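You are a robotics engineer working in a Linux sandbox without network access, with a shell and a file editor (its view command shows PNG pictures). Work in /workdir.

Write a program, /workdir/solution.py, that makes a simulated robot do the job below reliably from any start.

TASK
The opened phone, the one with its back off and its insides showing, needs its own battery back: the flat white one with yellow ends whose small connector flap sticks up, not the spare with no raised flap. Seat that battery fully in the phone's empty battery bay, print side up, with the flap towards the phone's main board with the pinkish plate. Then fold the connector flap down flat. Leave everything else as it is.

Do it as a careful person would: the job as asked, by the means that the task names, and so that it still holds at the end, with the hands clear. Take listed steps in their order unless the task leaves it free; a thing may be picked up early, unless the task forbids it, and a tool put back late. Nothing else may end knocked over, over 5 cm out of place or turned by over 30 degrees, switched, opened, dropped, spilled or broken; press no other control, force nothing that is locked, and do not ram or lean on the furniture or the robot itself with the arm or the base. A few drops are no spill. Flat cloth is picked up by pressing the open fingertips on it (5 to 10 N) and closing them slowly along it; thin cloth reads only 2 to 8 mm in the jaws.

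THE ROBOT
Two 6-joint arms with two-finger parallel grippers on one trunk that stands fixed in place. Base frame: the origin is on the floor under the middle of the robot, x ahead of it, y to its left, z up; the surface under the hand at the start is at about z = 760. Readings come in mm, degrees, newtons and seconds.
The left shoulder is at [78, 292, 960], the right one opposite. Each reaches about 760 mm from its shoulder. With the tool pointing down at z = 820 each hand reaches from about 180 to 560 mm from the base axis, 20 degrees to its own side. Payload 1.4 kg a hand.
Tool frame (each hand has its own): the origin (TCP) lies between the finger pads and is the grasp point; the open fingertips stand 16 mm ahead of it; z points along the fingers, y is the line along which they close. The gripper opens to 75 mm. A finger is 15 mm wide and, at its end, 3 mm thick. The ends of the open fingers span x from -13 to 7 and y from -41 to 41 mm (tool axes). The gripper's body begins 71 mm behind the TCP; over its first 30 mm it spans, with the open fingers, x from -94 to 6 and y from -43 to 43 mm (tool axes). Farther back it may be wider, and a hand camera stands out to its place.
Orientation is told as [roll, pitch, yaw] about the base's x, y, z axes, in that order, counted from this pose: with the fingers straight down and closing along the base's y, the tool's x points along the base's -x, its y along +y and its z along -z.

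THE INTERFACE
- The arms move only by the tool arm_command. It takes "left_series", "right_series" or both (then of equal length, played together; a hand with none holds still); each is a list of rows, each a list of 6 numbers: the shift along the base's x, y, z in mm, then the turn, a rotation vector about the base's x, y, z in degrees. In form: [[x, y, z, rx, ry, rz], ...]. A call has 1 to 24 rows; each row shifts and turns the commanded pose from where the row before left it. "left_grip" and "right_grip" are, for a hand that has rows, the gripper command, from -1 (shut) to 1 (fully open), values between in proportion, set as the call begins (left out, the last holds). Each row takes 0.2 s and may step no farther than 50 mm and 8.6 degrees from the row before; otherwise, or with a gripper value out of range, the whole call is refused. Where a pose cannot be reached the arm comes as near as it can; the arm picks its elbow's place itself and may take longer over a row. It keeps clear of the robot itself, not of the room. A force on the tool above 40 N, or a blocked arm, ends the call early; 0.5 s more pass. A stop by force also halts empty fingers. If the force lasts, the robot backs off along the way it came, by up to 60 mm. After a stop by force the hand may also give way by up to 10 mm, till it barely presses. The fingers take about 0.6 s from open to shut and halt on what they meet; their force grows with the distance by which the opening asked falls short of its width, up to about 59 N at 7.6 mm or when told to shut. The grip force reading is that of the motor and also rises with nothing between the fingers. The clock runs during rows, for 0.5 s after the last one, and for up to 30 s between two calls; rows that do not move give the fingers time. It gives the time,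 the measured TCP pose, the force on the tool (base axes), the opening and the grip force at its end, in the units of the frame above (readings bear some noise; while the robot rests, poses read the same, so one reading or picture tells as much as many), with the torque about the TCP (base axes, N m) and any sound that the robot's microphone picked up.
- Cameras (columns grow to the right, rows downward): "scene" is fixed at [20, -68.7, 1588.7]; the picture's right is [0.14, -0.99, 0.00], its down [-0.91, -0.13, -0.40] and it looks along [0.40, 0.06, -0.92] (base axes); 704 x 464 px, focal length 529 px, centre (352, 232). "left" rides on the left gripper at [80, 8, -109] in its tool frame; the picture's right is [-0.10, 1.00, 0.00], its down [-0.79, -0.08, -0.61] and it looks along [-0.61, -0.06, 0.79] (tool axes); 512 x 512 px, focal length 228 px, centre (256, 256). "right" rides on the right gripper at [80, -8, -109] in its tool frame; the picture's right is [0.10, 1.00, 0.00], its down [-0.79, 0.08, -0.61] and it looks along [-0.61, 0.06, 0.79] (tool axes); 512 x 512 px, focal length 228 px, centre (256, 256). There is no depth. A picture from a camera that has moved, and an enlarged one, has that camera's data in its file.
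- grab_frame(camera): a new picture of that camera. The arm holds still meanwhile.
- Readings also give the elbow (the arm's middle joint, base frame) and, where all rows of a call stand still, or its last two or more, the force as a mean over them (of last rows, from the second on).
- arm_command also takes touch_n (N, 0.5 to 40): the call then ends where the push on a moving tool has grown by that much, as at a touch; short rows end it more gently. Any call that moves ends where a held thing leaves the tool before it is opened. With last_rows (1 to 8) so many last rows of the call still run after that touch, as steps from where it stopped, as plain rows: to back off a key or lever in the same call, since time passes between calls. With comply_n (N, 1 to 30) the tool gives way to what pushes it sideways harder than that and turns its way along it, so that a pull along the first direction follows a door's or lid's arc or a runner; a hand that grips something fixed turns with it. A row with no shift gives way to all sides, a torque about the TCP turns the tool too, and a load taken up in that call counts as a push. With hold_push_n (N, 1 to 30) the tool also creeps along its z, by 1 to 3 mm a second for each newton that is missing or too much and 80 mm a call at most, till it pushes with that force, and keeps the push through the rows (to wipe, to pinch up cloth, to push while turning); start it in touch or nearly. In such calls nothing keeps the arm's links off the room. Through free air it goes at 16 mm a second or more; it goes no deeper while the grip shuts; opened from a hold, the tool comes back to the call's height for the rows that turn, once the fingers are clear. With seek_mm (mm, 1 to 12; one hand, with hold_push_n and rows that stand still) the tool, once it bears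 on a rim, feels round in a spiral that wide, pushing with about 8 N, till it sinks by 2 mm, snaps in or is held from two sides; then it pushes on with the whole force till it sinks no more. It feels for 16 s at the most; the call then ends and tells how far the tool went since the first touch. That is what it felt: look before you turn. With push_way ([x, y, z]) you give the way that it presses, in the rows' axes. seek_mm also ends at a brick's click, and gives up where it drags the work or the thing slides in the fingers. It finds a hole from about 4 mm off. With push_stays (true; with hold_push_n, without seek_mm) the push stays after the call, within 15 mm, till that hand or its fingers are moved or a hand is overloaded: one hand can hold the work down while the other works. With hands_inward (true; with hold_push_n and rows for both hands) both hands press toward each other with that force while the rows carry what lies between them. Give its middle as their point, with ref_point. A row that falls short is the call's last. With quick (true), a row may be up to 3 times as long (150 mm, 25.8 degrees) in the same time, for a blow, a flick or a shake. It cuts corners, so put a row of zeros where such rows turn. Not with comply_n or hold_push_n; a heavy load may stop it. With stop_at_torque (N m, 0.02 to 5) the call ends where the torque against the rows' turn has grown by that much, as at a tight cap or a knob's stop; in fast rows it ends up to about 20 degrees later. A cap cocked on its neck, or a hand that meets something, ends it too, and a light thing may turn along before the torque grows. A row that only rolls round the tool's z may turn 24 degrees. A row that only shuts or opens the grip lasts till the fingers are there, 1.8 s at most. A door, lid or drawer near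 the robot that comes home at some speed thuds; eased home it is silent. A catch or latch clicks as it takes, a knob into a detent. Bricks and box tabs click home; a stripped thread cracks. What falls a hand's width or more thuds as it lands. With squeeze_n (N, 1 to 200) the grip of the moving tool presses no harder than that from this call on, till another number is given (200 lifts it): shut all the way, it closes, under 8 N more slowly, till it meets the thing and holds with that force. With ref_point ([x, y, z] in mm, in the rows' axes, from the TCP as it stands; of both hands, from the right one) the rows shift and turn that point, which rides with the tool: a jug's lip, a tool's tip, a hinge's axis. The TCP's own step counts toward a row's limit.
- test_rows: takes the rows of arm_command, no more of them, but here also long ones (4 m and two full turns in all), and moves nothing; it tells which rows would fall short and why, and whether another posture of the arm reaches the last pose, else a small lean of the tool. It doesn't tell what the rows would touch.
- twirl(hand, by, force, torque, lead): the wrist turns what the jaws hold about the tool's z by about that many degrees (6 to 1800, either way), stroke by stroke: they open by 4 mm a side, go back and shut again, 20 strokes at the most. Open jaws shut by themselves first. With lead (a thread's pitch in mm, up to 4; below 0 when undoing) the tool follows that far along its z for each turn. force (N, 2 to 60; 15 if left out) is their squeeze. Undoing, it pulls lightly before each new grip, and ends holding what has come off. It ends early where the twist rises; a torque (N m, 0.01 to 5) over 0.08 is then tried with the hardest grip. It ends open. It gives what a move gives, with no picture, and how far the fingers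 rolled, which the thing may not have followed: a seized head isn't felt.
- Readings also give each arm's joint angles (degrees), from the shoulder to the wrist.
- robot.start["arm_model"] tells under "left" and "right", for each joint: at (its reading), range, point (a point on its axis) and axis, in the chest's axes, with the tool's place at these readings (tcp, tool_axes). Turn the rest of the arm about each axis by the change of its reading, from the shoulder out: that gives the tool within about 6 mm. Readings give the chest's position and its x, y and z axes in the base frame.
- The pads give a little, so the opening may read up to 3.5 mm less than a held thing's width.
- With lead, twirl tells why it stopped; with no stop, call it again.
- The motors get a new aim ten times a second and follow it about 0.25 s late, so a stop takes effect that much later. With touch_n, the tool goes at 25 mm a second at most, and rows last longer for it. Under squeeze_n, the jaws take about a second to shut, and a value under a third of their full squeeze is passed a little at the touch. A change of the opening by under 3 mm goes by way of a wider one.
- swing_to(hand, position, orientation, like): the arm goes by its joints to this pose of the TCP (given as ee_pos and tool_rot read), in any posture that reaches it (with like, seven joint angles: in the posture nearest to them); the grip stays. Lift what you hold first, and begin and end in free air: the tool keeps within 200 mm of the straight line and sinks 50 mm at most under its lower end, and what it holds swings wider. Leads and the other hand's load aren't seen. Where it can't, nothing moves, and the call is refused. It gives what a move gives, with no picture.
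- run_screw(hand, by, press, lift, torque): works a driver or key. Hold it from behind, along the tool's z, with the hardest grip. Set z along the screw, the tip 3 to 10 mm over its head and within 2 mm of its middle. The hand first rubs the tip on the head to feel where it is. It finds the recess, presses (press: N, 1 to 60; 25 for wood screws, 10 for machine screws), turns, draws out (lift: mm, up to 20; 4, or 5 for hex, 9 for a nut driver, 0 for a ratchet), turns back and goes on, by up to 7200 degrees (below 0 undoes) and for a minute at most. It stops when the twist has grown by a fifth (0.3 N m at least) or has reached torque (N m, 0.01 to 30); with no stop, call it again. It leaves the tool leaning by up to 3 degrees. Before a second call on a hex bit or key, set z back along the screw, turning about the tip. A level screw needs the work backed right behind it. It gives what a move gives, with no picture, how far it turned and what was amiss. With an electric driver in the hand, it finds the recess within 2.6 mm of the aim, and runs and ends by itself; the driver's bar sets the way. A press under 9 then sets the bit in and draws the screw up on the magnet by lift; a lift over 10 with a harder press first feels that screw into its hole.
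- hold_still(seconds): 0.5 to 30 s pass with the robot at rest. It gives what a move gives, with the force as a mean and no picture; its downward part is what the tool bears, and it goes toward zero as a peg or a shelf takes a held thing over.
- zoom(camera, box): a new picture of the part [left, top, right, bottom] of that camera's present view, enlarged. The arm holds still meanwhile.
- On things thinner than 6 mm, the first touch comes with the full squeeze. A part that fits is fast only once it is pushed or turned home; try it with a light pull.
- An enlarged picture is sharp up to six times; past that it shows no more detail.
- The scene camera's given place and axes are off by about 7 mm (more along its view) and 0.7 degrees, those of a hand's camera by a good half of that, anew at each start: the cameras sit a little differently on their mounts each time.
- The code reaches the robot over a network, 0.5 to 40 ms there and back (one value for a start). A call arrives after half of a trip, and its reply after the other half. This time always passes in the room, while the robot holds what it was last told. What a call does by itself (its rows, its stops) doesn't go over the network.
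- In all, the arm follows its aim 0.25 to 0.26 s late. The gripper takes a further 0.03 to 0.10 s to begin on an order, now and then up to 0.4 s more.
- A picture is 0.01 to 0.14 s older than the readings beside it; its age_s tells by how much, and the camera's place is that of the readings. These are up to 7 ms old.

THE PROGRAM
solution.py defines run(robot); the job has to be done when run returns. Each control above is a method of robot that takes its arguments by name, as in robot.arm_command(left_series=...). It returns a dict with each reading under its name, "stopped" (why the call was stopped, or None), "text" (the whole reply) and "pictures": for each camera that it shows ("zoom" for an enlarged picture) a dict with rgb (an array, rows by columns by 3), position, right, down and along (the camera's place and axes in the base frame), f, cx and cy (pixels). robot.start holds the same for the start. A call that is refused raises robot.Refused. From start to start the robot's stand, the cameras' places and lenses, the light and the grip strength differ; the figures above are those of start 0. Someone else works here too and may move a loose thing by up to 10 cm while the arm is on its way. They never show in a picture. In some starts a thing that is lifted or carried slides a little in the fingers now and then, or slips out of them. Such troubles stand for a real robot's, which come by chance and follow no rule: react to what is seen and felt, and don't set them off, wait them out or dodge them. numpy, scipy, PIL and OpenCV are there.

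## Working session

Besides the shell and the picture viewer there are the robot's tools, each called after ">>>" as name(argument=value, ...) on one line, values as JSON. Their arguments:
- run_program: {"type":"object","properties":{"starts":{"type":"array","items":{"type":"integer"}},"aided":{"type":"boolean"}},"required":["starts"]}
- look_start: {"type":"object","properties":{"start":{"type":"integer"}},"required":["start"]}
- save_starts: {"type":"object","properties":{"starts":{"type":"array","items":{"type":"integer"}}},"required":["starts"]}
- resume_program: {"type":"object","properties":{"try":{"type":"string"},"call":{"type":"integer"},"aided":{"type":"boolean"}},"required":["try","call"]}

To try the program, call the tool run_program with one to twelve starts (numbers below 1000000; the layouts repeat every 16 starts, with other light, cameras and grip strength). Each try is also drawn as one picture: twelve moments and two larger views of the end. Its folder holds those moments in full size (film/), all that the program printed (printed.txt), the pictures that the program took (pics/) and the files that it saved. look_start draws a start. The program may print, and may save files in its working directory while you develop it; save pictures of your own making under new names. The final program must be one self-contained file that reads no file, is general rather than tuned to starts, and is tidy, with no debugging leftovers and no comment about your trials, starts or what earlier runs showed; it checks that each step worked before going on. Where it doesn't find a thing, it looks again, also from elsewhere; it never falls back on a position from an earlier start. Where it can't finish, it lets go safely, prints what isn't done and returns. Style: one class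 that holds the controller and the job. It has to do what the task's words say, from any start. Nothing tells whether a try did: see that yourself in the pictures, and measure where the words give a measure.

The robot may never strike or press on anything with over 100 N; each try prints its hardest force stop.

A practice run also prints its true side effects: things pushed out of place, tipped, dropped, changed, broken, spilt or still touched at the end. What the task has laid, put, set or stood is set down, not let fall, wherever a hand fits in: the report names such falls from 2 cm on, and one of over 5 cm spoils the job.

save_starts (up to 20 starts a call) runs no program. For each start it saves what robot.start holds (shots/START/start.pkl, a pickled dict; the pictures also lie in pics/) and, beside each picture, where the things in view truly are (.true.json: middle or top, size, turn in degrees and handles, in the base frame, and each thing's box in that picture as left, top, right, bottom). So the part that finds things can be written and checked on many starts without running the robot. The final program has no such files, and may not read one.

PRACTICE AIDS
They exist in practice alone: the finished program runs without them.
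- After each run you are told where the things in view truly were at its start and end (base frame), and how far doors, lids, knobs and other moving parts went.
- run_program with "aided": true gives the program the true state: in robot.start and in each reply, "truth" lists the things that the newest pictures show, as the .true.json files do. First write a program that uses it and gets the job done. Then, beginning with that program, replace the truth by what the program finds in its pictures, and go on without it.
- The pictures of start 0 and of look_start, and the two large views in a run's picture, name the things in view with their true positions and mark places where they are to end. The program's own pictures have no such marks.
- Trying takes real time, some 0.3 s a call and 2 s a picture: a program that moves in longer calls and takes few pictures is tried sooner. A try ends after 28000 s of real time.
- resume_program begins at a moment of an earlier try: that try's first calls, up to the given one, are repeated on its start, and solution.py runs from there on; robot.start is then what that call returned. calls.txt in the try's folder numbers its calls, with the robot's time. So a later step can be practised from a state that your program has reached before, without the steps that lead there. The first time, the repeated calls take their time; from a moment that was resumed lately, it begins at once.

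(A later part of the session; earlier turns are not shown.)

>>> run_program(starts=[26,27,28,29,32,35,30,33])

```text
start 26: the program ran to its end; ended at 144 s after 145 calls; force stops 0; side effects: none; picture: runs/016_start26/film.png
truly, at the start (base frame, mm): opened phone middle [300.0, 37.0, 766.0], turned -101.0 degrees; dark blue phone middle [453.0, -142.0, 903.0], turned -120.0 degrees; multimeter hold button middle [321.0, -208.0, 799.0], slid to -0.0 (shut 0.0, open 2.0); screen glue tube middle [338.0, -125.0, 771.0], turned -171.0 degrees; glue tube cap middle [273.0, -136.0, 772.0], turned -171.0 degrees; black test probe middle [334.0, -179.0, 769.0], turned 179.0 degrees; multimeter dial middle [291.0, -225.0, 801.0], turned to 0.0 degrees (shut 0.0, open 225.0); red test probe middle [354.0, -158.0, 766.0], turned -160.0 degrees; looped white cable middle [383.0, -56.0, 770.0]; phone stand middle [456.0, -144.0, 835.0], turned -120.0 degrees; brass nozzle middle [378.0, -168.0, 766.0], turned -134.0 degrees; flux tin middle [399.0, -66.0, 768.0], turned -90.0 degrees; multimeter light button middle [318.0, -247.0, 799.0], slid to -0.0 (shut 0.0, open 2.0); multimeter middle [297.0, -226.0, 787.0], turned -95.0 degrees; red needle pick middle [435.0, -73.0, 765.0], turned -147.0 degrees; yellow jumper wire spool middle [405.0, -192.0, 769.0], turned -90.0 degrees
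truly, at the end (base frame, mm): opened phone middle [300.0, 36.0, 766.0], turned -101.0 degrees; battery connector middle [312.0, 76.0, 771.0], turned to -0.2 degrees (shut 0.0, open 70.0); multimeter dial middle [291.0, -225.0, 801.0], turned to 0.0 degrees (shut 0.0, open 225.0); multimeter hold button middle [321.0, -208.0, 799.0], slid to -0.0 (shut 0.0, open 2.0); multimeter light button middle [318.0, -247.0, 799.0], slid to -0.0 (shut 0.0, open 2.0); black test lead middle [213.0, -212.0, 787.0]; multimeter middle [297.0, -226.0, 787.0], turned -95.0 degrees; dark blue phone middle [453.0, -142.0, 903.0], turned -120.0 degrees; left mouse button middle [290.0, -285.0, 786.0], turned to -0.0 degrees (shut 0.0, open 1.0); solder reel middle [375.0, 283.0, 778.0], turned -90.0 degrees; mouse wheel middle [295.0, -295.0, 782.0], turned to 0.0 degrees (shut 0.0, open 360.0); right mouse button middle [292.0, -307.0, 786.0], turned to -0.0 degrees (shut 0.0, open 1.0); black test probe middle [334.0, -179.0, 769.0], turned 179.0 degrees; computer mouse middle [267.0, -299.0, 777.0], turned -83.0 degrees; glue tube cap middle [273.0, -136.0, 772.0], turned -171.0 degrees; red test probe middle [354.0, -158.0, 766.0], turned -160.0 degrees
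truly, parts that move: multimeter hold button slides from 0 (shut) to 2 (open) mm: -0 at the start, -0 to -0 on the way, -0 at the end; multimeter dial turns from 0 (shut) to 225 (open) degrees: 0 at the start, 0 to 0 on the way, 0 at the end; multimeter light button slides from 0 (shut) to 2 (open) mm: -0 at the start, -0 to -0 on the way, -0 at the end; left mouse button turns from 0 (shut) to 1 (open) degrees: -0 at the start, -0 to -0 on the way, -0 at the end; mouse wheel turns from 0 (shut) to 360 (open) degrees: 0 at the start, 0 to 0 on the way, 0 at the end; right mouse button turns from 0 (shut) to 1 (open) degrees: -0 at the start, -0 to -0 on the way, -0 at the end; battery connector turns from 0 (shut) to 70 (open) degrees: 40 at the start, -0.2 to 40 on the way, -0.2 at the end; opened phone volume button slides from 0 (shut) to 1 (open) mm: -0 at the start, -0 to -0 on the way, -0 at the end
 lag [-2.4  0.6 -4.3] [-4.7, -7.1, 1.2] 0.0 6.2 
    . 122.7 [306.86  75.29 782.11   0.11   0.36  78.41] lag [-2.1  2.  -4.6] [-3.8, -5.5, 1.2] 0.0 7.0 
    . 123.4 [307.26  77.39 779.71   0.11   0.36  78.52] lag [-2.2  1.7 -4.7] [-2.5, -6.1, 0.9] 0.0 6.6 
    . 124.2 [308.35  80.69 778.22   0.32  -0.35  78.76] lag [-3.1 -0.1 -5.7] [-0.6, -2.5, 2.0] 0.0 6.5 
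    . 124.9 [308.1   81.48 777.01   0.12  -0.33  78.76] lag [-3.1 -1.1 -7. ] [-3.8, -8.0, 1.9] 0.0 6.0 
    . 125.6 [308.42  81.96 776.51   0.12  -0.62  78.76] lag [-3.6 -2.  -9. ] [0.6, -0.4, 1.8] 0.0 6.1 
    . 126.4 [308.37  82.35 774.61  -0.08  -0.65  78.76] lag [-3.9 -3.2 -9.6] [1.2, 0.3, 2.4] 0.0 6.2 
    . 127.1 [308.47  82.65 774.01  -0.08  -0.65  78.76] lag [ -4.   -3.5 -11.5] [0.9, 0.5, 3.8] 0.0 5.7 
    . 127.8 [308.48  82.67 773.41  -0.07  -0.73  78.79] lag [ -4.   -3.5 -13.4] [0.8, 0.5, 3.6] 0.0 6.6 
    . 128.6 [308.4   82.87 773.21  -0.19  -0.74  78.79] lag [ -3.9  -3.7 -15.7] [2.7, 3.9, 5.6] 0.0 6.2  heard: thud
    . 129.3 [308.4   82.74 773.01  -0.17  -0.62  78.76] lag [ -3.9  -3.6 -18. ] [2.1, 1.9, 6.7] 0.0 5.7 
    . 130.1 [308.4   82.74 772.91  -0.17  -0.62  78.76] lag [ -3.9  -3.6 -20.4] [0.6, 0.3, 6.8] 0.0 6.3 
    . 130.8 [308.33  82.74 772.71  -0.28  -0.64  78.76] lag [ -3.8  -3.6 -22.7] [1.3, 2.7, 8.0] 0.0 5.9 
    . 131.6 [308.73  82.44 772.51  -0.28  -0.64  78.76] lag [ -4.2  -3.3 -25. ] [0.3, 0.9, 8.1] 0.0 5.9 
  fit battery 3 1.0 [295.47  32.39 770.8    0.01   0.04  78.6 ]
pressed True -0.8113795570212687 [ 1.88 -0.1   0.24 -0.3  -0.67  0.18]
    . 134.3 [307.62  78.51 787.82   0.23   0.63  78.64] lag [0.9 3.6 8.7] [0.0, 0.4, -2.6] 0.0 6.2 
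    . 138.1 [298.28  51.16 815.95  -0.56   0.51   4.13] lag [1.  0.7 4.8] [0.7, 1.2, -1.7] 0.0 6.5 
  fit battery 12 1.0 [296.48  30.48 774.47  -0.18  -0.22  78.25]
  flap 0.91 [-2  0  2  4]
in bay [-0.65 -1.45  2.45 -0.17  0.04 -1.25] [ 0.57 -0.15] [2.57 2.38 2.51 2.32]
  fit battery 3 1.0 [296.47  30.47 774.42  -0.23  -0.26  78.26]
  fit phone 3 0.97 [296.41  30.24 774.54  -0.08  -0.22  79.38]
in bay [ 0.24 -0.02 -0.12 -0.15 -0.04 -1.12] [1.05 1.37] [-0.06 -0.23 -0.   -0.17]
The battery is seated and its flap lies flat.
    . 140.1 [297.41  50.45 855.26  -0.97   0.81   4.12] lag [0.8 0.6 4.7] [-1.4, -2.0, -1.1] 0.0 6.3 
    . 141.2 [262.43  51.85 914.85  -0.    -0.06   2.24] lag [-2.4 -1.4  5.2] [4.1, 5.9, -0.3] 0.0 6.4 
    . 144.1 [ 262.65 -217.77  989.85   -0.12   -0.17    0.34] lag [-2.6 -2.3  0.1] [3.5, 2.0, -0.6] 0.0 6.2 
.
.
.

start 27: the program ran to its end; ended at 139 s after 131 calls; force stops 0; side effects: none; picture: runs/016_start27/film.png
truly, at the start (base frame, mm): opened phone middle [350.0, 37.0, 766.0], turned -101.0 degrees; battery connector middle [543.0, 25.0, 788.0], turned to 40.0 degrees (shut 0.0, open 70.0); multimeter hold button middle [371.0, -208.0, 799.0], slid to -0.0 (shut 0.0, open 2.0); dark blue phone middle [503.0, -142.0, 903.0], turned -120.0 degrees; multimeter dial middle [341.0, -225.0, 801.0], turned to 0.0 degrees (shut 0.0, open 225.0); multimeter light button middle [368.0, -247.0, 799.0], slid to -0.0 (shut 0.0, open 2.0); black test probe middle [384.0, -179.0, 769.0], turned 179.0 degrees; multimeter middle [347.0, -226.0, 787.0], turned -95.0 degrees; glue tube cap middle [323.0, -136.0, 772.0], turned -171.0 degrees; screen glue tube middle [388.0, -125.0, 771.0], turned -171.0 degrees; red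 test probe middle [404.0, -158.0, 766.0], turned -160.0 degrees; black test lead middle [263.0, -212.0, 787.0]; brass nozzle middle [428.0, -168.0, 766.0], turned -134.0 degrees; phone stand middle [506.0, -144.0, 835.0], turned -120.0 degrees; left mouse button middle [340.0, -285.0, 786.0], turned to -0.0 degrees (shut 0.0, open 1.0); yellow jumper wire spool middle [455.0, -192.0, 769.0], turned -90.0 degrees
truly, at the end (base frame, mm): opened phone middle [350.0, 37.0, 766.0], turned -101.0 degrees; battery connector middle [361.0, 77.0, 771.0], turned to -0.1 degrees (shut 0.0, open 70.0); black test lead middle [263.0, -212.0, 787.0]; multimeter dial middle [341.0, -225.0, 801.0], turned to 0.0 degrees (shut 0.0, open 225.0); multimeter hold button middle [371.0, -208.0, 799.0], slid to -0.0 (shut 0.0, open 2.0); multimeter light button middle [368.0, -247.0, 799.0], slid to -0.0 (shut 0.0, open 2.0); multimeter middle [347.0, -226.0, 787.0], turned -95.0 degrees; left mouse button middle [340.0, -285.0, 786.0], turned to -0.0 degrees (shut 0.0, open 1.0); mouse wheel middle [345.0, -295.0, 782.0], turned to 0.0 degrees (shut 0.0, open 360.0); right mouse button middle [342.0, -307.0, 786.0], turned to -0.0 degrees (shut 0.0, open 1.0); computer mouse middle [317.0, -299.0, 777.0], turned -83.0 degrees; glue tube cap middle [323.0, -136.0, 772.0], turned -171.0 degrees; solder reel middle [425.0, 283.0, 778.0], turned -90.0 degrees; black test probe middle [384.0, -179.0, 769.0], turned 179.0 degrees; dark blue phone middle [503.0, -142.0, 903.0], turned -120.0 degrees; red test probe middle [404.0, -158.0, 766.0], turned -160.0 degrees
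truly, parts that move: battery connector turns from 0 (shut) to 70 (open) degrees: 40 at the start, -0.1 to 40 on the way, -0.1 at the end; multimeter hold button slides from 0 (shut) to 2 (open) mm: -0 at the start, -0 to -0 on the way, -0 at the end; multimeter dial turns from 0 (shut) to 225 (open) degrees: 0 at the start, 0 to 0 on the way, 0 at the end; multimeter light button slides from 0 (shut) to 2 (open) mm: -0 at the start, -0 to -0 on the way, -0 at the end; left mouse button turns from 0 (shut) to 1 (open) degrees: -0 at the start, -0 to -0 on the way, -0 at the end; mouse wheel turns from 0 (shut) to 360 (open) degrees: 0 at the start, 0 to 0 on the way, 0 at the end; right mouse button turns from 0 (shut) to 1 (open) degrees: -0 at the start, -0 to -0 on the way, -0 at the end; opened phone volume button slides from 0 (shut) to 1 (open) mm: -0 at the start, -0 to -0 on the way, -0 at the end
-0.1 -0.1 -3.8] [-6.3, -7.8, -0.7] 0.5 0.0 
    . 117.5 [364.63  72.27 784.89  -0.11  -4.97  81.1 ] lag [-0.2  0.4 -5.8] [-4.3, -5.1, 0.2] 0.5 0.1 
    . 118.2 [364.52  72.64 782.19  -0.11  -4.86  81.1 ] lag [-0.1  0.7 -5.6] [-6.6, -9.1, 0.1] 0.5 0.0 
    . 119.0 [365.02  73.14 779.89  -0.11  -4.86  81.1 ] lag [-0.4  1.1 -5.8] [-3.7, -5.1, 0.7] 0.5 0.0 
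    . 119.7 [364.92  74.44 778.39  -0.11  -4.88  81.19] lag [-0.4  1.  -6.8] [-4.0, -5.0, 0.7] 0.5 0.1 
    . 120.5 [366.5   76.27 776.4   -0.3   -5.36  81.11] lag [-1.8  0.  -7.3] [4.6, 4.9, -0.1] 0.5 0.2 
    . 121.2 [366.33  77.32 774.8   -0.41  -5.57  81.17] lag [-2.3 -1.2 -8.2] [2.1, 2.6, 2.3] 0.5 0.0 
    . 121.9 [366.27  77.44 774.5   -0.52  -5.67  81.17] lag [ -2.2  -1.3 -10.4] [6.5, 7.5, 2.4] 0.5 0.0 
    . 122.7 [366.57  77.04 773.9   -0.52  -5.67  81.17] lag [ -2.5  -0.9 -12.3] [1.6, 1.9, 5.6] 0.5 0.0 
    . 123.4 [366.47  77.14 773.8   -0.52  -5.67  81.17] lag [ -2.4  -1.  -14.7] [2.3, 2.8, 5.4] 0.5 0.0  heard: thud
    . 124.2 [366.47  77.14 773.7   -0.52  -5.67  81.17] lag [ -2.4  -1.  -17.1] [2.3, 2.6, 5.6] 0.5 0.1 
    . 124.9 [366.47  77.14 773.6   -0.52  -5.67  81.17] lag [ -2.4  -1.  -19.5] [3.9, 6.2, 7.0] 0.5 0.0 
    . 125.6 [366.47  77.14 773.5   -0.52  -5.67  81.17] lag [ -2.4  -1.  -21.9] [3.3, 4.5, 7.6] 0.5 0.1 
    . 126.4 [366.37  77.14 773.4   -0.52  -5.67  81.17] lag [ -2.3  -1.  -24.3] [3.5, 4.8, 8.5] 0.5 0.1 
  fit battery 3 1.0 [354.81  26.82 771.26  -0.22   0.05  80.95]
pressed True -0.5005453673709326 [ 1.71 -0.51  0.67 -0.29 -5.71  0.21]
    . 129.1 [364.49  73.31 790.09  -0.01  -4.76  81.1 ] lag [1.7 3.6 7.3] [0.8, 2.2, -1.5] 0.5 0.1 
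    . 132.9 [355.5   46.22 816.23  -0.34   0.62   6.43] lag [2.  0.3 5. ] [5.9, 5.6, -1.0] 0.5 0.0 
  fit battery 12 1.0 [353.9   24.56 771.84   0.18  -0.04  80.88]
  flap 0.93 [-4 -2  0  2  4  6]
in bay [-0.7   0.47 -1.04  0.13 -0.   -0.08] [1.15 1.71] [-1.11 -0.97 -1.11 -0.96]
  fit battery 3 1.0 [353.82  24.4  771.79   0.15  -0.06  80.94]
  fit phone 3 0.98 [353.78  24.15 771.92   0.32  -0.03  80.87]
in bay [ 0.26 -0.   -0.13 -0.16 -0.03  0.06] [1.6 2.2] [-0.06 -0.24 -0.01 -0.19]
The battery is seated and its flap lies flat.
    . 134.8 [353.4   44.43 852.85  -0.95   1.43   6.45] lag [1.9 1.6 7.2] [-1.0, -1.4, -0.5] 0.5 0.0 
    . 136.4 [263.43  44.75 917.02  -0.05   0.12   3.33] lag [-3.5 -0.3  3. ] [3.9, 5.2, 1.2] 0.5 0.0 
    . 139.1 [ 262.62 -217.33  990.21    0.29   -0.23   -0.29] lag [-2.6 -2.6 -0.2] [1.3, 1.0, -0.3] 0.5 0.1 
.
.
.

start 28: the program ran to its end; ended at 172 s after 184 calls; force stops 0; side effects: none; picture: runs/016_start28/film.png
truly, at the start (base frame, mm): opened phone middle [300.0, 37.0, 766.0], turned -101.0 degrees; battery connector middle [493.0, 25.0, 788.0], turned to 40.0 degrees (shut 0.0, open 70.0); dark blue phone power button middle [440.0, -179.0, 921.0], slid to -0.0 (shut 0.0, open 1.0); dark blue phone middle [453.0, -142.0, 903.0], turned -120.0 degrees; phone stand middle [456.0, -144.0, 835.0], turned -120.0 degrees; multimeter hold button middle [321.0, -208.0, 799.0], slid to -0.0 (shut 0.0, open 2.0); screen glue tube middle [338.0, -125.0, 771.0], turned -171.0 degrees; brass nozzle middle [378.0, -168.0, 766.0], turned -134.0 degrees; red test probe middle [354.0, -158.0, 766.0], turned -160.0 degrees; black test probe middle [334.0, -179.0, 769.0], turned 179.0 degrees; multimeter dial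 middle [291.0, -225.0, 801.0], turned to 0.0 degrees (shut 0.0, open 225.0); yellow jumper wire spool middle [405.0, -192.0, 769.0], turned -90.0 degrees; multimeter light button middle [318.0, -247.0, 799.0], slid to -0.0 (shut 0.0, open 2.0); flux tin middle [399.0, -66.0, 768.0], turned -90.0 degrees; looped white cable middle [383.0, -56.0, 770.0]; glue tube cap middle [273.0, -136.0, 772.0], turned -171.0 degrees
truly, at the end (base frame, mm): opened phone middle [293.0, 38.0, 766.0], turned -102.0 degrees; battery connector middle [306.0, 77.0, 771.0], turned to -0.3 degrees (shut 0.0, open 70.0); multimeter dial middle [291.0, -225.0, 801.0], turned to 0.0 degrees (shut 0.0, open 225.0); multimeter hold button middle [321.0, -208.0, 799.0], slid to -0.0 (shut 0.0, open 2.0); multimeter light button middle [318.0, -247.0, 799.0], slid to -0.0 (shut 0.0, open 2.0); black test lead middle [213.0, -212.0, 787.0]; dark blue phone middle [453.0, -142.0, 903.0], turned -120.0 degrees; multimeter middle [298.0, -225.0, 787.0], turned -95.0 degrees; solder reel middle [374.0, 283.0, 778.0], turned -90.0 degrees; left mouse button middle [290.0, -285.0, 786.0], turned to -0.0 degrees (shut 0.0, open 1.0); mouse wheel middle [295.0, -295.0, 782.0], turned to 0.0 degrees (shut 0.0, open 360.0); right mouse button middle [292.0, -307.0, 786.0], turned to -0.0 degrees (shut 0.0, open 1.0); black test probe middle [334.0, -179.0, 769.0], turned 179.0 degrees; glue tube cap middle [273.0, -136.0, 772.0], turned -171.0 degrees; computer mouse middle [267.0, -299.0, 777.0], turned -83.0 degrees; red test probe middle [354.0, -158.0, 766.0], turned -160.0 degrees
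truly, parts that move: battery connector turns from 0 (shut) to 70 (open) degrees: 40 at the start, -0.3 to 40 on the way, -0.3 at the end; dark blue phone power button slides from 0 (shut) to 1 (open) mm: -0 at the start, -0 to -0 on the way, -0 at the end; multimeter hold button slides from 0 (shut) to 2 (open) mm: -0 at the start, -0 to -0 on the way, -0 at the end; multimeter dial turns from 0 (shut) to 225 (open) degrees: 0 at the start, 0 to 0 on the way, 0 at the end; multimeter light button slides from 0 (shut) to 2 (open) mm: -0 at the start, -0 to -0 on the way, -0 at the end; left mouse button turns from 0 (shut) to 1 (open) degrees: -0 at the start, -0 to -0 on the way, -0 at the end; mouse wheel turns from 0 (shut) to 360 (open) degrees: 0 at the start, 0 to 0 on the way, 0 at the end; right mouse button turns from 0 (shut) to 1 (open) degrees: -0 at the start, -0 to -0 on the way, -0 at the end
.5] 0.0 39.0 
    . 151.0 [303.7   73.86 779.12  -0.02   0.11  74.28] lag [-2.3 -0.8 -6.9] [-0.1, -0.4, 1.1] 0.0 39.2 
    . 151.8 [303.95  74.36 776.22   0.08   0.51  74.21] lag [-2.5 -1.  -6.5] [-5.6, -9.7, 1.4] 0.0 39.5 
    . 152.5 [304.15  74.69 775.52   0.06   0.39  74.21] lag [-2.8 -1.  -8.3] [-3.6, -6.6, 1.6] 0.0 39.3 
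    . 153.2 [304.25  74.89 775.22   0.06   0.39  74.21] lag [ -2.9  -1.2 -10.5] [-5.0, -8.4, 2.7] 0.0 39.4 
    . 153.9 [304.05  75.28 774.62   0.06   0.39  74.21] lag [ -2.7  -1.6 -12.4] [-3.5, -5.4, 3.5] 0.0 39.0 
    . 154.6 [304.06  75.51 773.82   0.08   0.28  74.21] lag [ -2.7  -1.8 -14.1] [-0.3, -1.0, 3.1] 0.0 39.1 
    . 155.3 [304.06  75.51 773.62   0.08   0.28  74.21] lag [ -2.7  -1.8 -16.4] [-0.4, -0.9, 5.0] 0.0 39.0 
    . 156.1 [303.96  75.61 773.42   0.08   0.28  74.21] lag [ -2.6  -1.9 -18.7] [2.0, 0.7, 5.9] 0.0 39.2 
    . 156.8 [304.06  75.61 773.32   0.08   0.28  74.21] lag [ -2.7  -1.9 -21.1] [0.6, 0.2, 6.7] 0.0 39.5 
    . 157.5 [304.09  75.4  773.02  -0.01   0.29  74.21] lag [ -2.7  -1.7 -23.3] [1.0, 0.4, 8.0] 0.0 39.9 
    . 158.2 [304.09  75.4  772.92  -0.01   0.29  74.21] lag [ -2.7  -1.7 -25.7] [0.0, 0.4, 9.7] 0.0 39.4 
    . 158.9 [304.09  75.4  772.72  -0.01   0.29  74.21] lag [ -2.7  -1.7 -28. ] [2.0, 1.7, 10.5] 0.0 39.6 
    . 159.7 [304.09  75.5  772.72  -0.01   0.29  74.21] lag [ -2.7  -1.8 -30.5] [0.2, 0.0, 10.5] 0.0 39.2 
  fit battery 3 1.0 [286.69  28.72 770.87   0.1    0.43  74.18]
pressed True -0.8323153826975158 [-0.06 -0.98  0.73 -0.12 -0.14  0.02]
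    . 162.6 [303.12  71.5  787.54   0.29   1.5   74.19] lag [0.8 3.7 9.2] [-1.1, -2.3, -2.3] 0.0 39.3 
    . 166.3 [289.89  48.79 816.42  -0.97   0.52  -0.06] lag [ 2.3 -0.7  4.3] [3.4, 5.8, -1.3] 0.0 39.0 
  fit battery 12 1.0 [292.03  28.01 771.32   0.05  -0.24  73.9 ]
  flap 0.78 [-2  0  2  4  6]
in bay [ 2.09 -1.26 -0.88  0.16 -0.33 -1.73] [-1.12 -0.33] [-1.21 -1.04 -0.71 -0.54]
  fit battery 3 0.92 [292.04  28.   771.21  -0.    -0.13  73.88]
  fit phone 3 0.98 [291.91  27.76 771.53   0.43  -0.27  75.43]
in bay [ 0.26 -0.06 -0.32 -0.44  0.12 -1.55] [0.79 1.02] [ 0.01 -0.47 -0.17 -0.65]
The battery is seated and its flap lies flat.
    . 168.1 [287.8   46.44 851.15  -1.89   1.2    0.04] lag [1.9 2.1 8.9] [-0.1, 0.7, -2.2] 0.0 39.3 
    . 169.2 [261.94  45.48 912.03  -0.97   0.75   0.22] lag [-2.1  0.7  8. ] [-0.8, -1.6, -2.7] 0.0 39.4 
    . 172.1 [ 261.5  -216.38  990.51    0.23    0.11    0.  ] lag [-1.5 -3.6 -0.5] [1.4, 1.4, 1.2] 0.0 38.9 
.
.
.

start 29: the program ran to its end; ended at 143 s after 143 calls; force stops 0; side effects: none; picture: runs/016_start29/film.png
truly, at the start (base frame, mm): opened phone middle [350.0, 37.0, 766.0], turned -101.0 degrees; glue tube cap middle [323.0, -136.0, 772.0], turned -171.0 degrees; screen glue tube middle [388.0, -125.0, 771.0], turned -171.0 degrees; multimeter hold button middle [371.0, -208.0, 799.0], slid to -0.0 (shut 0.0, open 2.0); dark blue phone middle [503.0, -142.0, 903.0], turned -120.0 degrees; multimeter dial middle [341.0, -225.0, 801.0], turned to 0.0 degrees (shut 0.0, open 225.0); black test probe middle [384.0, -179.0, 769.0], turned 179.0 degrees; red test probe middle [404.0, -158.0, 766.0], turned -160.0 degrees; black test lead middle [263.0, -212.0, 787.0]; looped white cable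 middle [433.0, -56.0, 770.0]; multimeter middle [348.0, -225.0, 787.0], turned -95.0 degrees; flux tin middle [449.0, -66.0, 768.0], turned -90.0 degrees; screen film middle [351.0, 42.0, 762.0], turned -101.0 degrees; multimeter light button middle [368.0, -247.0, 799.0], slid to -0.0 (shut 0.0, open 2.0); brass nozzle middle [428.0, -168.0, 766.0], turned -134.0 degrees; red rubber work mat middle [389.0, 35.0, 761.0], turned -90.0 degrees
truly, at the end (base frame, mm): opened phone middle [350.0, 37.0, 766.0], turned -101.0 degrees; battery connector middle [361.0, 77.0, 771.0], turned to -0.2 degrees (shut 0.0, open 70.0); black test lead middle [263.0, -212.0, 787.0]; multimeter dial middle [341.0, -225.0, 801.0], turned to 0.0 degrees (shut 0.0, open 225.0); multimeter hold button middle [371.0, -208.0, 799.0], slid to -0.0 (shut 0.0, open 2.0); multimeter light button middle [368.0, -247.0, 799.0], slid to -0.0 (shut 0.0, open 2.0); multimeter middle [348.0, -225.0, 787.0], turned -95.0 degrees; left mouse button middle [340.0, -285.0, 786.0], turned to -0.0 degrees (shut 0.0, open 1.0); mouse wheel middle [345.0, -295.0, 782.0], turned to 0.0 degrees (shut 0.0, open 360.0); right mouse button middle [342.0, -307.0, 786.0], turned to -0.0 degrees (shut 0.0, open 1.0); computer mouse middle [317.0, -299.0, 777.0], turned -83.0 degrees; glue tube cap middle [323.0, -136.0, 772.0], turned -171.0 degrees; solder reel middle [424.0, 283.0, 778.0], turned -90.0 degrees; black test probe middle [384.0, -179.0, 769.0], turned 179.0 degrees; dark blue phone middle [503.0, -142.0, 903.0], turned -120.0 degrees; red test probe middle [404.0, -158.0, 766.0], turned -160.0 degrees
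truly, parts that move: multimeter hold button slides from 0 (shut) to 2 (open) mm: -0 at the start, -0 to -0 on the way, -0 at the end; multimeter dial turns from 0 (shut) to 225 (open) degrees: 0 at the start, 0 to 0 on the way, 0 at the end; multimeter light button slides from 0 (shut) to 2 (open) mm: -0 at the start, -0 to -0 on the way, -0 at the end; left mouse button turns from 0 (shut) to 1 (open) degrees: -0 at the start, -0 to -0 on the way, -0 at the end; mouse wheel turns from 0 (shut) to 360 (open) degrees: 0 at the start, 0 to 0 on the way, 0 at the end; right mouse button turns from 0 (shut) to 1 (open) degrees: -0 at the start, -0 to -0 on the way, -0 at the end; battery connector turns from 0 (shut) to 70 (open) degrees: 40 at the start, -0.4 to 40 on the way, -0.2 at the end; opened phone power button slides from 0 (shut) to 1 (open) mm: -0 at the start, -0 to -0 on the way, -0 at the end
  1.3 -2.1] [4.3, 5.5, 0.4] 0.2 0.1 
    . 122.1 [362.92  64.89 784.8    0.05  -4.89  78.68] lag [-2.1  1.7 -1.9] [-2.7, -5.1, 0.7] 0.2 0.0 
    . 122.8 [361.69  65.79 784.6    0.17  -4.88  78.67] lag [-1.1  2.2 -4.2] [-2.5, -3.9, 1.5] 0.2 0.1 
    . 123.5 [360.95  65.94 781.7    0.26  -4.7   78.67] lag [ 0.   3.  -3.8] [-4.3, -6.5, -0.4] 0.2 0.0 
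    . 124.2 [362.49  68.39 779.9    0.16  -4.88  78.78] lag [-0.6  2.  -4.5] [-4.4, -5.9, 0.4] 0.2 0.0 
    . 125.0 [363.39  69.19 777.4    0.17  -4.88  78.67] lag [-1.3  1.8 -4.5] [-4.8, -6.5, 1.3] 0.2 0.0 
    . 125.7 [363.95  70.95 774.1    0.05  -5.5   78.78] lag [-2.   0.5 -3.7] [-3.8, -5.0, 0.7] 0.2 0.0  heard: thud
    . 126.3 [364.15  70.98 774.2    0.06  -5.61  78.7 ] lag [-2.2  0.5 -6.3] [3.4, 2.8, 2.2] 0.2 0.1 
    . 127.1 [363.95  71.05 774.     0.05  -5.5   78.78] lag [-2.   0.4 -8.6] [3.0, 0.7, 2.5] 0.2 0.0 
    . 127.8 [364.25  70.95 773.8    0.05  -5.5   78.7 ] lag [ -2.3   0.5 -10.9] [-1.6, -2.1, 3.6] 0.2 0.0 
    . 128.5 [363.75  71.25 773.8    0.05  -5.5   78.78] lag [ -1.8   0.2 -13.4] [1.0, -0.2, 4.1] 0.2 0.1 
    . 129.2 [363.75  71.28 773.9    0.06  -5.62  78.78] lag [ -1.8   0.2 -16. ] [3.2, 2.8, 4.9] 0.2 0.1 
    . 129.9 [364.25  70.65 773.3    0.05  -5.5   78.7 ] lag [ -2.3   0.8 -17.9] [0.5, 1.1, 6.8] 0.2 0.1 
    . 130.6 [363.95  70.95 773.5    0.05  -5.5   78.7 ] lag [ -2.    0.5 -20.6] [1.7, 0.9, 6.7] 0.2 0.0 
  fit battery 3 1.0 [350.56  21.86 771.44   0.11   0.06  78.62]
pressed True -0.44230779213535243 [ 0.97 -0.43  0.62 -0.05 -5.56  0.08]
    . 133.1 [361.16  66.61 788.3    0.56  -4.52  78.66] lag [2.6 4.1 9.2] [-0.4, -0.5, -1.8] 0.2 0.1 
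    . 136.8 [351.9   41.89 816.64   0.02   0.57   4.13] lag [ 2.6 -0.4  4.8] [9.0, 9.3, -0.1] 0.2 0.0 
  fit battery 12 1.0 [351.63  20.96 772.61   0.31  -0.3   78.35]
  flap 0.94 [-4 -2  0  2  4]
in bay [ 0.77 -0.21 -0.43  0.18 -0.16 -0.36] [0.93 1.76] [-0.65 -0.45 -0.4  -0.2 ]
  fit battery 3 1.0 [351.61  20.97 772.59   0.31  -0.35  78.37]
  fit phone 3 0.97 [351.55  20.73 772.69   0.41  -0.28  78.47]
in bay [ 0.25 -0.01 -0.1  -0.09 -0.07 -0.11] [1.6  2.16] [-0.1  -0.2   0.01 -0.1 ]
The battery is seated and its flap lies flat.
    . 138.7 [349.09  38.68 852.07  -0.69   1.37   4.29] lag [2.6 3.  8. ] [-5.7, -5.9, -3.0] 0.2 0.0 
    . 140.2 [261.43  38.94 916.03  -0.23   0.15   2.52] lag [-1.5 -0.3  4. ] [1.7, 2.0, -1.0] 0.2 0.0 
    . 142.9 [ 260.48 -218.1   989.83    0.23   -0.06   -0.  ] lag [-0.5 -1.8  0.2] [1.6, 2.0, -0.7] 0.2 0.1 
.
.
.

start 32: the program ran to its end; ended at 130 s after 128 calls; force stops 0; side effects: none; picture: runs/016_start32/film.png
truly, at the start (base frame, mm): opened phone middle [300.0, -13.0, 766.0], turned -101.0 degrees; battery connector middle [493.0, -25.0, 788.0], turned to 40.0 degrees (shut 0.0, open 70.0); dark blue phone middle [453.0, -192.0, 903.0], turned -120.0 degrees; multimeter hold button middle [321.0, -258.0, 799.0], slid to -0.0 (shut 0.0, open 2.0); multimeter dial middle [291.0, -275.0, 801.0], turned to 0.0 degrees (shut 0.0, open 225.0); multimeter light button middle [318.0, -297.0, 799.0], slid to -0.0 (shut 0.0, open 2.0); phone stand middle [456.0, -194.0, 835.0], turned -120.0 degrees; black test probe middle [334.0, -229.0, 769.0], turned 179.0 degrees; red test probe middle [354.0, -208.0, 766.0], turned -160.0 degrees; screen glue tube middle [338.0, -175.0, 771.0], turned -171.0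 degrees; multimeter middle [297.0, -276.0, 787.0], turned -95.0 degrees; brass nozzle middle [378.0, -218.0, 766.0], turned -134.0 degrees; glue tube cap middle [273.0, -186.0, 772.0], turned -171.0 degrees; yellow jumper wire spool middle [405.0, -242.0, 769.0], turned -90.0 degrees; looped white cable middle [383.0, -106.0, 770.0]; white screwdriver middle [399.0, -299.0, 765.0], turned 100.0 degrees
truly, at the end (base frame, mm): opened phone middle [300.0, -13.0, 766.0], turned -101.0 degrees; battery connector middle [313.0, 26.0, 771.0], turned to -0.1 degrees (shut 0.0, open 70.0); multimeter dial middle [291.0, -275.0, 801.0], turned to 0.0 degrees (shut 0.0, open 225.0); multimeter hold button middle [321.0, -258.0, 799.0], slid to -0.0 (shut 0.0, open 2.0); dark blue phone middle [453.0, -192.0, 903.0], turned -120.0 degrees; multimeter light button middle [318.0, -297.0, 799.0], slid to -0.0 (shut 0.0, open 2.0); black test lead middle [213.0, -262.0, 787.0]; multimeter middle [297.0, -276.0, 787.0], turned -95.0 degrees; solder reel middle [375.0, 233.0, 778.0], turned -90.0 degrees; glue tube cap middle [273.0, -186.0, 772.0], turned -171.0 degrees; black test probe middle [334.0, -229.0, 769.0], turned 179.0 degrees; left mouse button middle [290.0, -335.0, 786.0], turned to -0.0 degrees (shut 0.0, open 1.0); screen glue tube middle [338.0, -175.0, 771.0], turned -171.0 degrees; red test probe middle [354.0, -208.0, 766.0], turned -160.0 degrees; mouse wheel middle [295.0, -345.0, 782.0], turned to 0.0 degrees (shut 0.0, open 360.0); right mouse button middle [292.0, -357.0, 786.0], turned to -0.0 degrees (shut 0.0, open 1.0)
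truly, parts that move: battery connector turns from 0 (shut) to 70 (open) degrees: 40 at the start, -0.1 to 40 on the way, -0.1 at the end; multimeter hold button slides from 0 (shut) to 2 (open) mm: -0 at the start, -0 to -0 on the way, -0 at the end; multimeter dial turns from 0 (shut) to 225 (open) degrees: 0 at the start, 0 to 0 on the way, 0 at the end; multimeter light button slides from 0 (shut) to 2 (open) mm: -0 at the start, -0 to -0 on the way, -0 at the end; left mouse button turns from 0 (shut) to 1 (open) degrees: -0 at the start, -0 to -0 on the way, -0 at the end; mouse wheel turns from 0 (shut) to 360 (open) degrees: 0 at the start, 0 to 0 on the way, 0 at the end; right mouse button turns from 0 (shut) to 1 (open) degrees: -0 at the start, -0 to -0 on the way, -0 at the end; opened phone volume button slides from 0 (shut) to 1 (open) mm: -0 at the start, -0 to -0 on the way, -0 at the end
 77.99] lag [-0.7  0.3 -3.3] [-4.8, -7.5, 1.3] 0.0 44.9 
    . 110.0 [306.27  32.91 777.91  -0.11   0.45  77.94] lag [-0.7  1.1 -3.2] [-2.4, -5.1, 0.7] 0.0 44.9 
    . 110.7 [308.49  36.41 776.82  -0.4   -0.33  78.29] lag [-2.5 -0.7 -4.6] [-2.2, -4.3, 3.1] 0.0 45.2 
    . 111.5 [307.07  36.17 773.72   0.01  -0.11  78.29] lag [-2.  -0.6 -4. ] [-0.9, -2.1, 0.7] 0.0 45.7 
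    . 112.2 [307.08  37.   772.72  -0.    -0.23  78.29] lag [-1.9 -0.8 -5.5] [0.2, 1.0, 1.6] 0.0 44.8 
    . 112.9 [307.27  36.88 770.72   0.01  -0.11  78.29] lag [-2.  -0.6 -6. ] [-2.0, -3.7, 2.0] 0.0 45.6 
    . 113.6 [307.27  36.98 770.62   0.01  -0.11  78.29] lag [-2.  -0.7 -8.4] [-1.9, -3.1, 2.6] 0.0 45.2 
    . 114.4 [307.47  37.08 769.52   0.01  -0.11  78.29] lag [-2.2 -0.8 -9.8] [-2.2, -3.4, 3.5] 0.0 45.3  heard: thud
    . 115.1 [307.37  37.17 769.22   0.01  -0.11  78.29] lag [ -2.1  -0.9 -12. ] [-1.9, -3.4, 4.9] 0.0 45.1 
    . 115.8 [307.47  37.17 769.12   0.01  -0.11  78.29] lag [ -2.2  -0.9 -14.4] [-2.4, -3.6, 5.3] 0.0 45.1 
    . 116.5 [307.57  37.17 769.12   0.01  -0.11  78.29] lag [ -2.3  -0.9 -16.9] [-1.8, -3.3, 5.7] 0.0 44.8 
    . 117.2 [307.37  37.38 769.02   0.01  -0.11  78.29] lag [ -2.1  -1.1 -19.3] [-3.3, -5.8, 7.5] 0.0 45.5 
    . 118.0 [307.47  37.38 768.82   0.01  -0.11  78.29] lag [ -2.2  -1.1 -21.6] [0.0, 0.2, 8.5] 0.0 45.2 
  fit battery 3 1.0 [294.23 -10.35 766.72  -0.01  -0.06  78.08]
pressed True -0.5738954553263511 [-0.37 -0.09  0.55  0.01 -0.08  0.21]
    . 120.7 [305.77  34.08 784.92   0.5    1.06  78.23] lag [1.5 3.  7.9] [0.6, 0.6, -2.0] 0.0 45.8 
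    . 124.5 [297.05   9.36 812.56  -0.45   0.44   3.5 ] lag [ 1.2 -0.3  4.2] [3.2, 4.2, -1.5] 0.0 44.9 
  fit battery 12 1.0 [295.5  -12.6  771.65  -0.78  -0.65  77.85]
  flap 0.89 [-4 -2  0  2  4  6]
in bay [-0.82 -3.18  3.18 -0.63 -0.41 -2.49] [-0.26 -2.81] [3.22 2.52 3.84 3.15]
  fit battery 3 1.0 [295.91 -12.11 771.59  -0.75  -0.71  77.87]
  fit phone 3 0.23 [290.4  -11.56 771.7   -0.78  -1.27  80.3 ]
  fit phone 6 0.95 [295.85 -12.35 771.69  -0.6   -0.64  80.22]
in bay [ 0.24 -0.02 -0.11 -0.17 -0.05 -2.35] [0.39 0.45] [-0.05 -0.24  0.03 -0.17]
The battery is seated and its flap lies flat.
    . 126.4 [294.74   7.83 853.67  -1.25   1.24   3.46] lag [2.1 1.3 6.3] [0.3, -0.6, -3.0] 0.0 45.5 
    . 127.5 [259.68   7.84 915.67  -0.59   0.7    1.6 ] lag [ 0.1 -0.2  4.3] [0.7, -0.2, -1.3] 0.0 45.7 
    . 130.1 [ 259.76 -218.43  987.86   -0.52    0.4     0.11] lag [ 0.1 -1.7  2.1] [0.8, 0.8, -0.9] 0.0 44.9 
.
.
.

start 35: the program ran to its end; ended at 129 s after 128 calls; force stops 0; side effects: none; picture: runs/016_start35/film.png
truly, at the start (base frame, mm): opened phone middle [300.0, -13.0, 766.0], turned -101.0 degrees; battery connector middle [493.0, -25.0, 788.0], turned to 40.0 degrees (shut 0.0, open 70.0); solder reel middle [375.0, 233.0, 778.0], turned -90.0 degrees; dark blue phone middle [453.0, -192.0, 903.0], turned -120.0 degrees; sleeved phone display middle [464.0, 207.0, 782.0], turned -147.0 degrees; black USB plug middle [421.0, 263.0, 765.0], turned 55.0 degrees; steel shim middle [407.0, 267.0, 761.0], turned -89.0 degrees; thin blue wire middle [492.0, 147.0, 773.0]; heat tape roll middle [447.0, 261.0, 766.0], turned -90.0 degrees; glue tube cap middle [273.0, -186.0, 772.0], turned -171.0 degrees; screen glue tube middle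 [338.0, -175.0, 771.0], turned -171.0 degrees; multimeter hold button middle [321.0, -258.0, 799.0], slid to -0.0 (shut 0.0, open 2.0); red tape liner middle [465.0, 84.0, 762.0], turned -160.0 degrees; looped white cable middle [383.0, -106.0, 770.0]; red spares box middle [506.0, 186.0, 769.0], turned -142.0 degrees; multimeter dial middle [291.0, -275.0, 801.0], turned to 0.0 degrees (shut 0.0, open 225.0)
truly, at the end (base frame, mm): opened phone middle [300.0, -14.0, 766.0], turned -101.0 degrees; battery connector middle [312.0, 26.0, 771.0], turned to -0.0 degrees (shut 0.0, open 70.0); multimeter dial middle [291.0, -275.0, 801.0], turned to 0.0 degrees (shut 0.0, open 225.0); dark blue phone middle [453.0, -192.0, 903.0], turned -120.0 degrees; multimeter hold button middle [321.0, -258.0, 799.0], slid to -0.0 (shut 0.0, open 2.0); black test lead middle [213.0, -262.0, 787.0]; multimeter light button middle [318.0, -297.0, 799.0], slid to -0.0 (shut 0.0, open 2.0); glue tube cap middle [273.0, -186.0, 772.0], turned -171.0 degrees; multimeter middle [297.0, -276.0, 787.0], turned -95.0 degrees; solder reel middle [375.0, 233.0, 778.0], turned -90.0 degrees; black test probe middle [334.0, -229.0, 769.0], turned 179.0 degrees; screen glue tube middle [338.0, -175.0, 771.0], turned -171.0 degrees; left mouse button middle [290.0, -335.0, 786.0], turned to -0.0 degrees (shut 0.0, open 1.0); red test probe middle [354.0, -208.0, 766.0], turned -160.0 degrees; mouse wheel middle [295.0, -345.0, 782.0], turned to 0.0 degrees (shut 0.0, open 360.0); steel shim middle [407.0, 267.0, 761.0], turned -89.0 degrees
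truly, parts that move: battery connector turns from 0 (shut) to 70 (open) degrees: 40 at the start, 0 to 40 on the way, -0 at the end; multimeter hold button slides from 0 (shut) to 2 (open) mm: -0 at the start, -0 to -0 on the way, -0 at the end; multimeter dial turns from 0 (shut) to 225 (open) degrees: 0 at the start, 0 to 0 on the way, 0 at the end; multimeter light button slides from 0 (shut) to 2 (open) mm: -0 at the start, -0 to -0 on the way, -0 at the end; left mouse button turns from 0 (shut) to 1 (open) degrees: -0 at the start, -0 to -0 on the way, -0 at the end; mouse wheel turns from 0 (shut) to 360 (open) degrees: 0 at the start, 0 to 0 on the way, 0 at the end; right mouse button turns from 0 (shut) to 1 (open) degrees: -0 at the start, -0 to -0 on the way, -0 at the end; opened phone volume button slides from 0 (shut) to 1 (open) mm: -0 at the start, -0 to -0 on the way, -0 at the end
.6] 0.0 38.2 
    . 108.5 [315.65  11.81 781.26   0.75   0.    80.56] lag [ 1.1 -0.5  0. ] [2.2, 2.6, 0.3] 0.0 38.7 
    . 109.2 [315.64  13.45 781.16   0.45  -0.17  80.68] lag [ 1.6 -0.5 -2.4] [2.2, 3.4, -0.6] 0.0 38.3 
    . 110.0 [317.17  13.47 780.25   0.34  -0.29  80.44] lag [ 0.5  0.3 -4. ] [-3.7, -5.9, 0.8] 0.0 38.5 
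    . 110.7 [316.14  14.75 777.86   0.45  -0.17  80.68] lag [ 1.2 -0.  -4.1] [-1.2, -1.6, 1.8] 0.0 38.4 
    . 111.4 [317.14  15.25 776.06   0.45  -0.17  80.68] lag [ 0.4  0.3 -4.8] [-3.1, -4.2, 0.9] 0.0 38.3 
    . 112.1 [317.54  16.15 773.86   0.45  -0.17  80.68] lag [-0.2  0.1 -5.1] [-1.9, -4.1, 1.5] 0.0 38.7 
    . 112.9 [317.64  16.05 773.76   0.45  -0.17  80.68] lag [-0.3  0.2 -7.5] [-3.7, -3.8, 2.3] 0.0 38.3 
    . 113.6 [317.64  15.75 773.16   0.45  -0.17  80.68] lag [-0.3  0.5 -9.4] [-2.1, -3.9, 3.5] 0.0 38.3 
    . 114.3 [317.74  15.85 772.46   0.45  -0.17  80.56] lag [ -0.4   0.4 -11.2] [-6.2, -7.5, 4.6] 0.0 38.1  heard: thud
    . 115.0 [317.64  16.15 772.46   0.45  -0.17  80.68] lag [ -0.3   0.1 -13.7] [-1.8, -3.2, 5.1] 0.0 38.4 
    . 115.8 [317.64  16.05 772.26   0.45  -0.17  80.68] lag [ -0.3   0.2 -16. ] [-3.6, -3.6, 7.4] 0.0 38.0 
    . 116.5 [317.34  16.35 772.26   0.45  -0.17  80.68] lag [ -0.   -0.1 -18.5] [-3.8, -4.4, 6.5] 0.0 38.4 
    . 117.2 [317.64  16.15 772.16   0.45  -0.17  80.68] lag [ -0.3   0.1 -20.9] [-2.3, -2.9, 8.2] 0.0 38.1 
  fit battery 3 1.0 [307.15 -32.36 769.98   0.36  -0.17  80.33]
pressed True -0.24637152438708654 [-0.22  0.82  0.55  0.08 -0.01  0.32]
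    . 119.7 [314.62  12.44 787.09   1.04   1.04  80.59] lag [2.8 3.4 9.1] [-0.2, -0.8, -1.4] 0.0 38.6 
    . 123.5 [309.65 -12.69 816.29   0.05   1.03   5.85] lag [ 1.  -0.2  3.8] [5.0, 5.6, 0.1] 0.0 38.3 
  fit battery 12 1.0 [302.77 -32.12 771.5    0.31  -0.91  80.14]
  flap 0.89 [-4 -2  0  2  4  6]
in bay [-0.23  0.01  0.4  -0.44 -0.47 -1.34] [0.94 1.22] [ 0.28 -0.21  1.    0.52]
  fit battery 3 1.0 [302.78 -32.08 771.45   0.25  -0.92  80.14]
  fit phone 3 0.99 [302.66 -32.32 771.66   0.46  -0.91  81.31]
in bay [ 0.25 -0.08 -0.21 -0.22 -0.02 -1.17] [1.02 1.28] [-0.1  -0.35 -0.08 -0.32]
The battery is seated and its flap lies flat.
    . 125.3 [307.75 -14.71 853.52  -0.63   1.81   5.9 ] lag [1.7 1.8 6.5] [0.8, 1.0, -1.4] 0.0 38.6 
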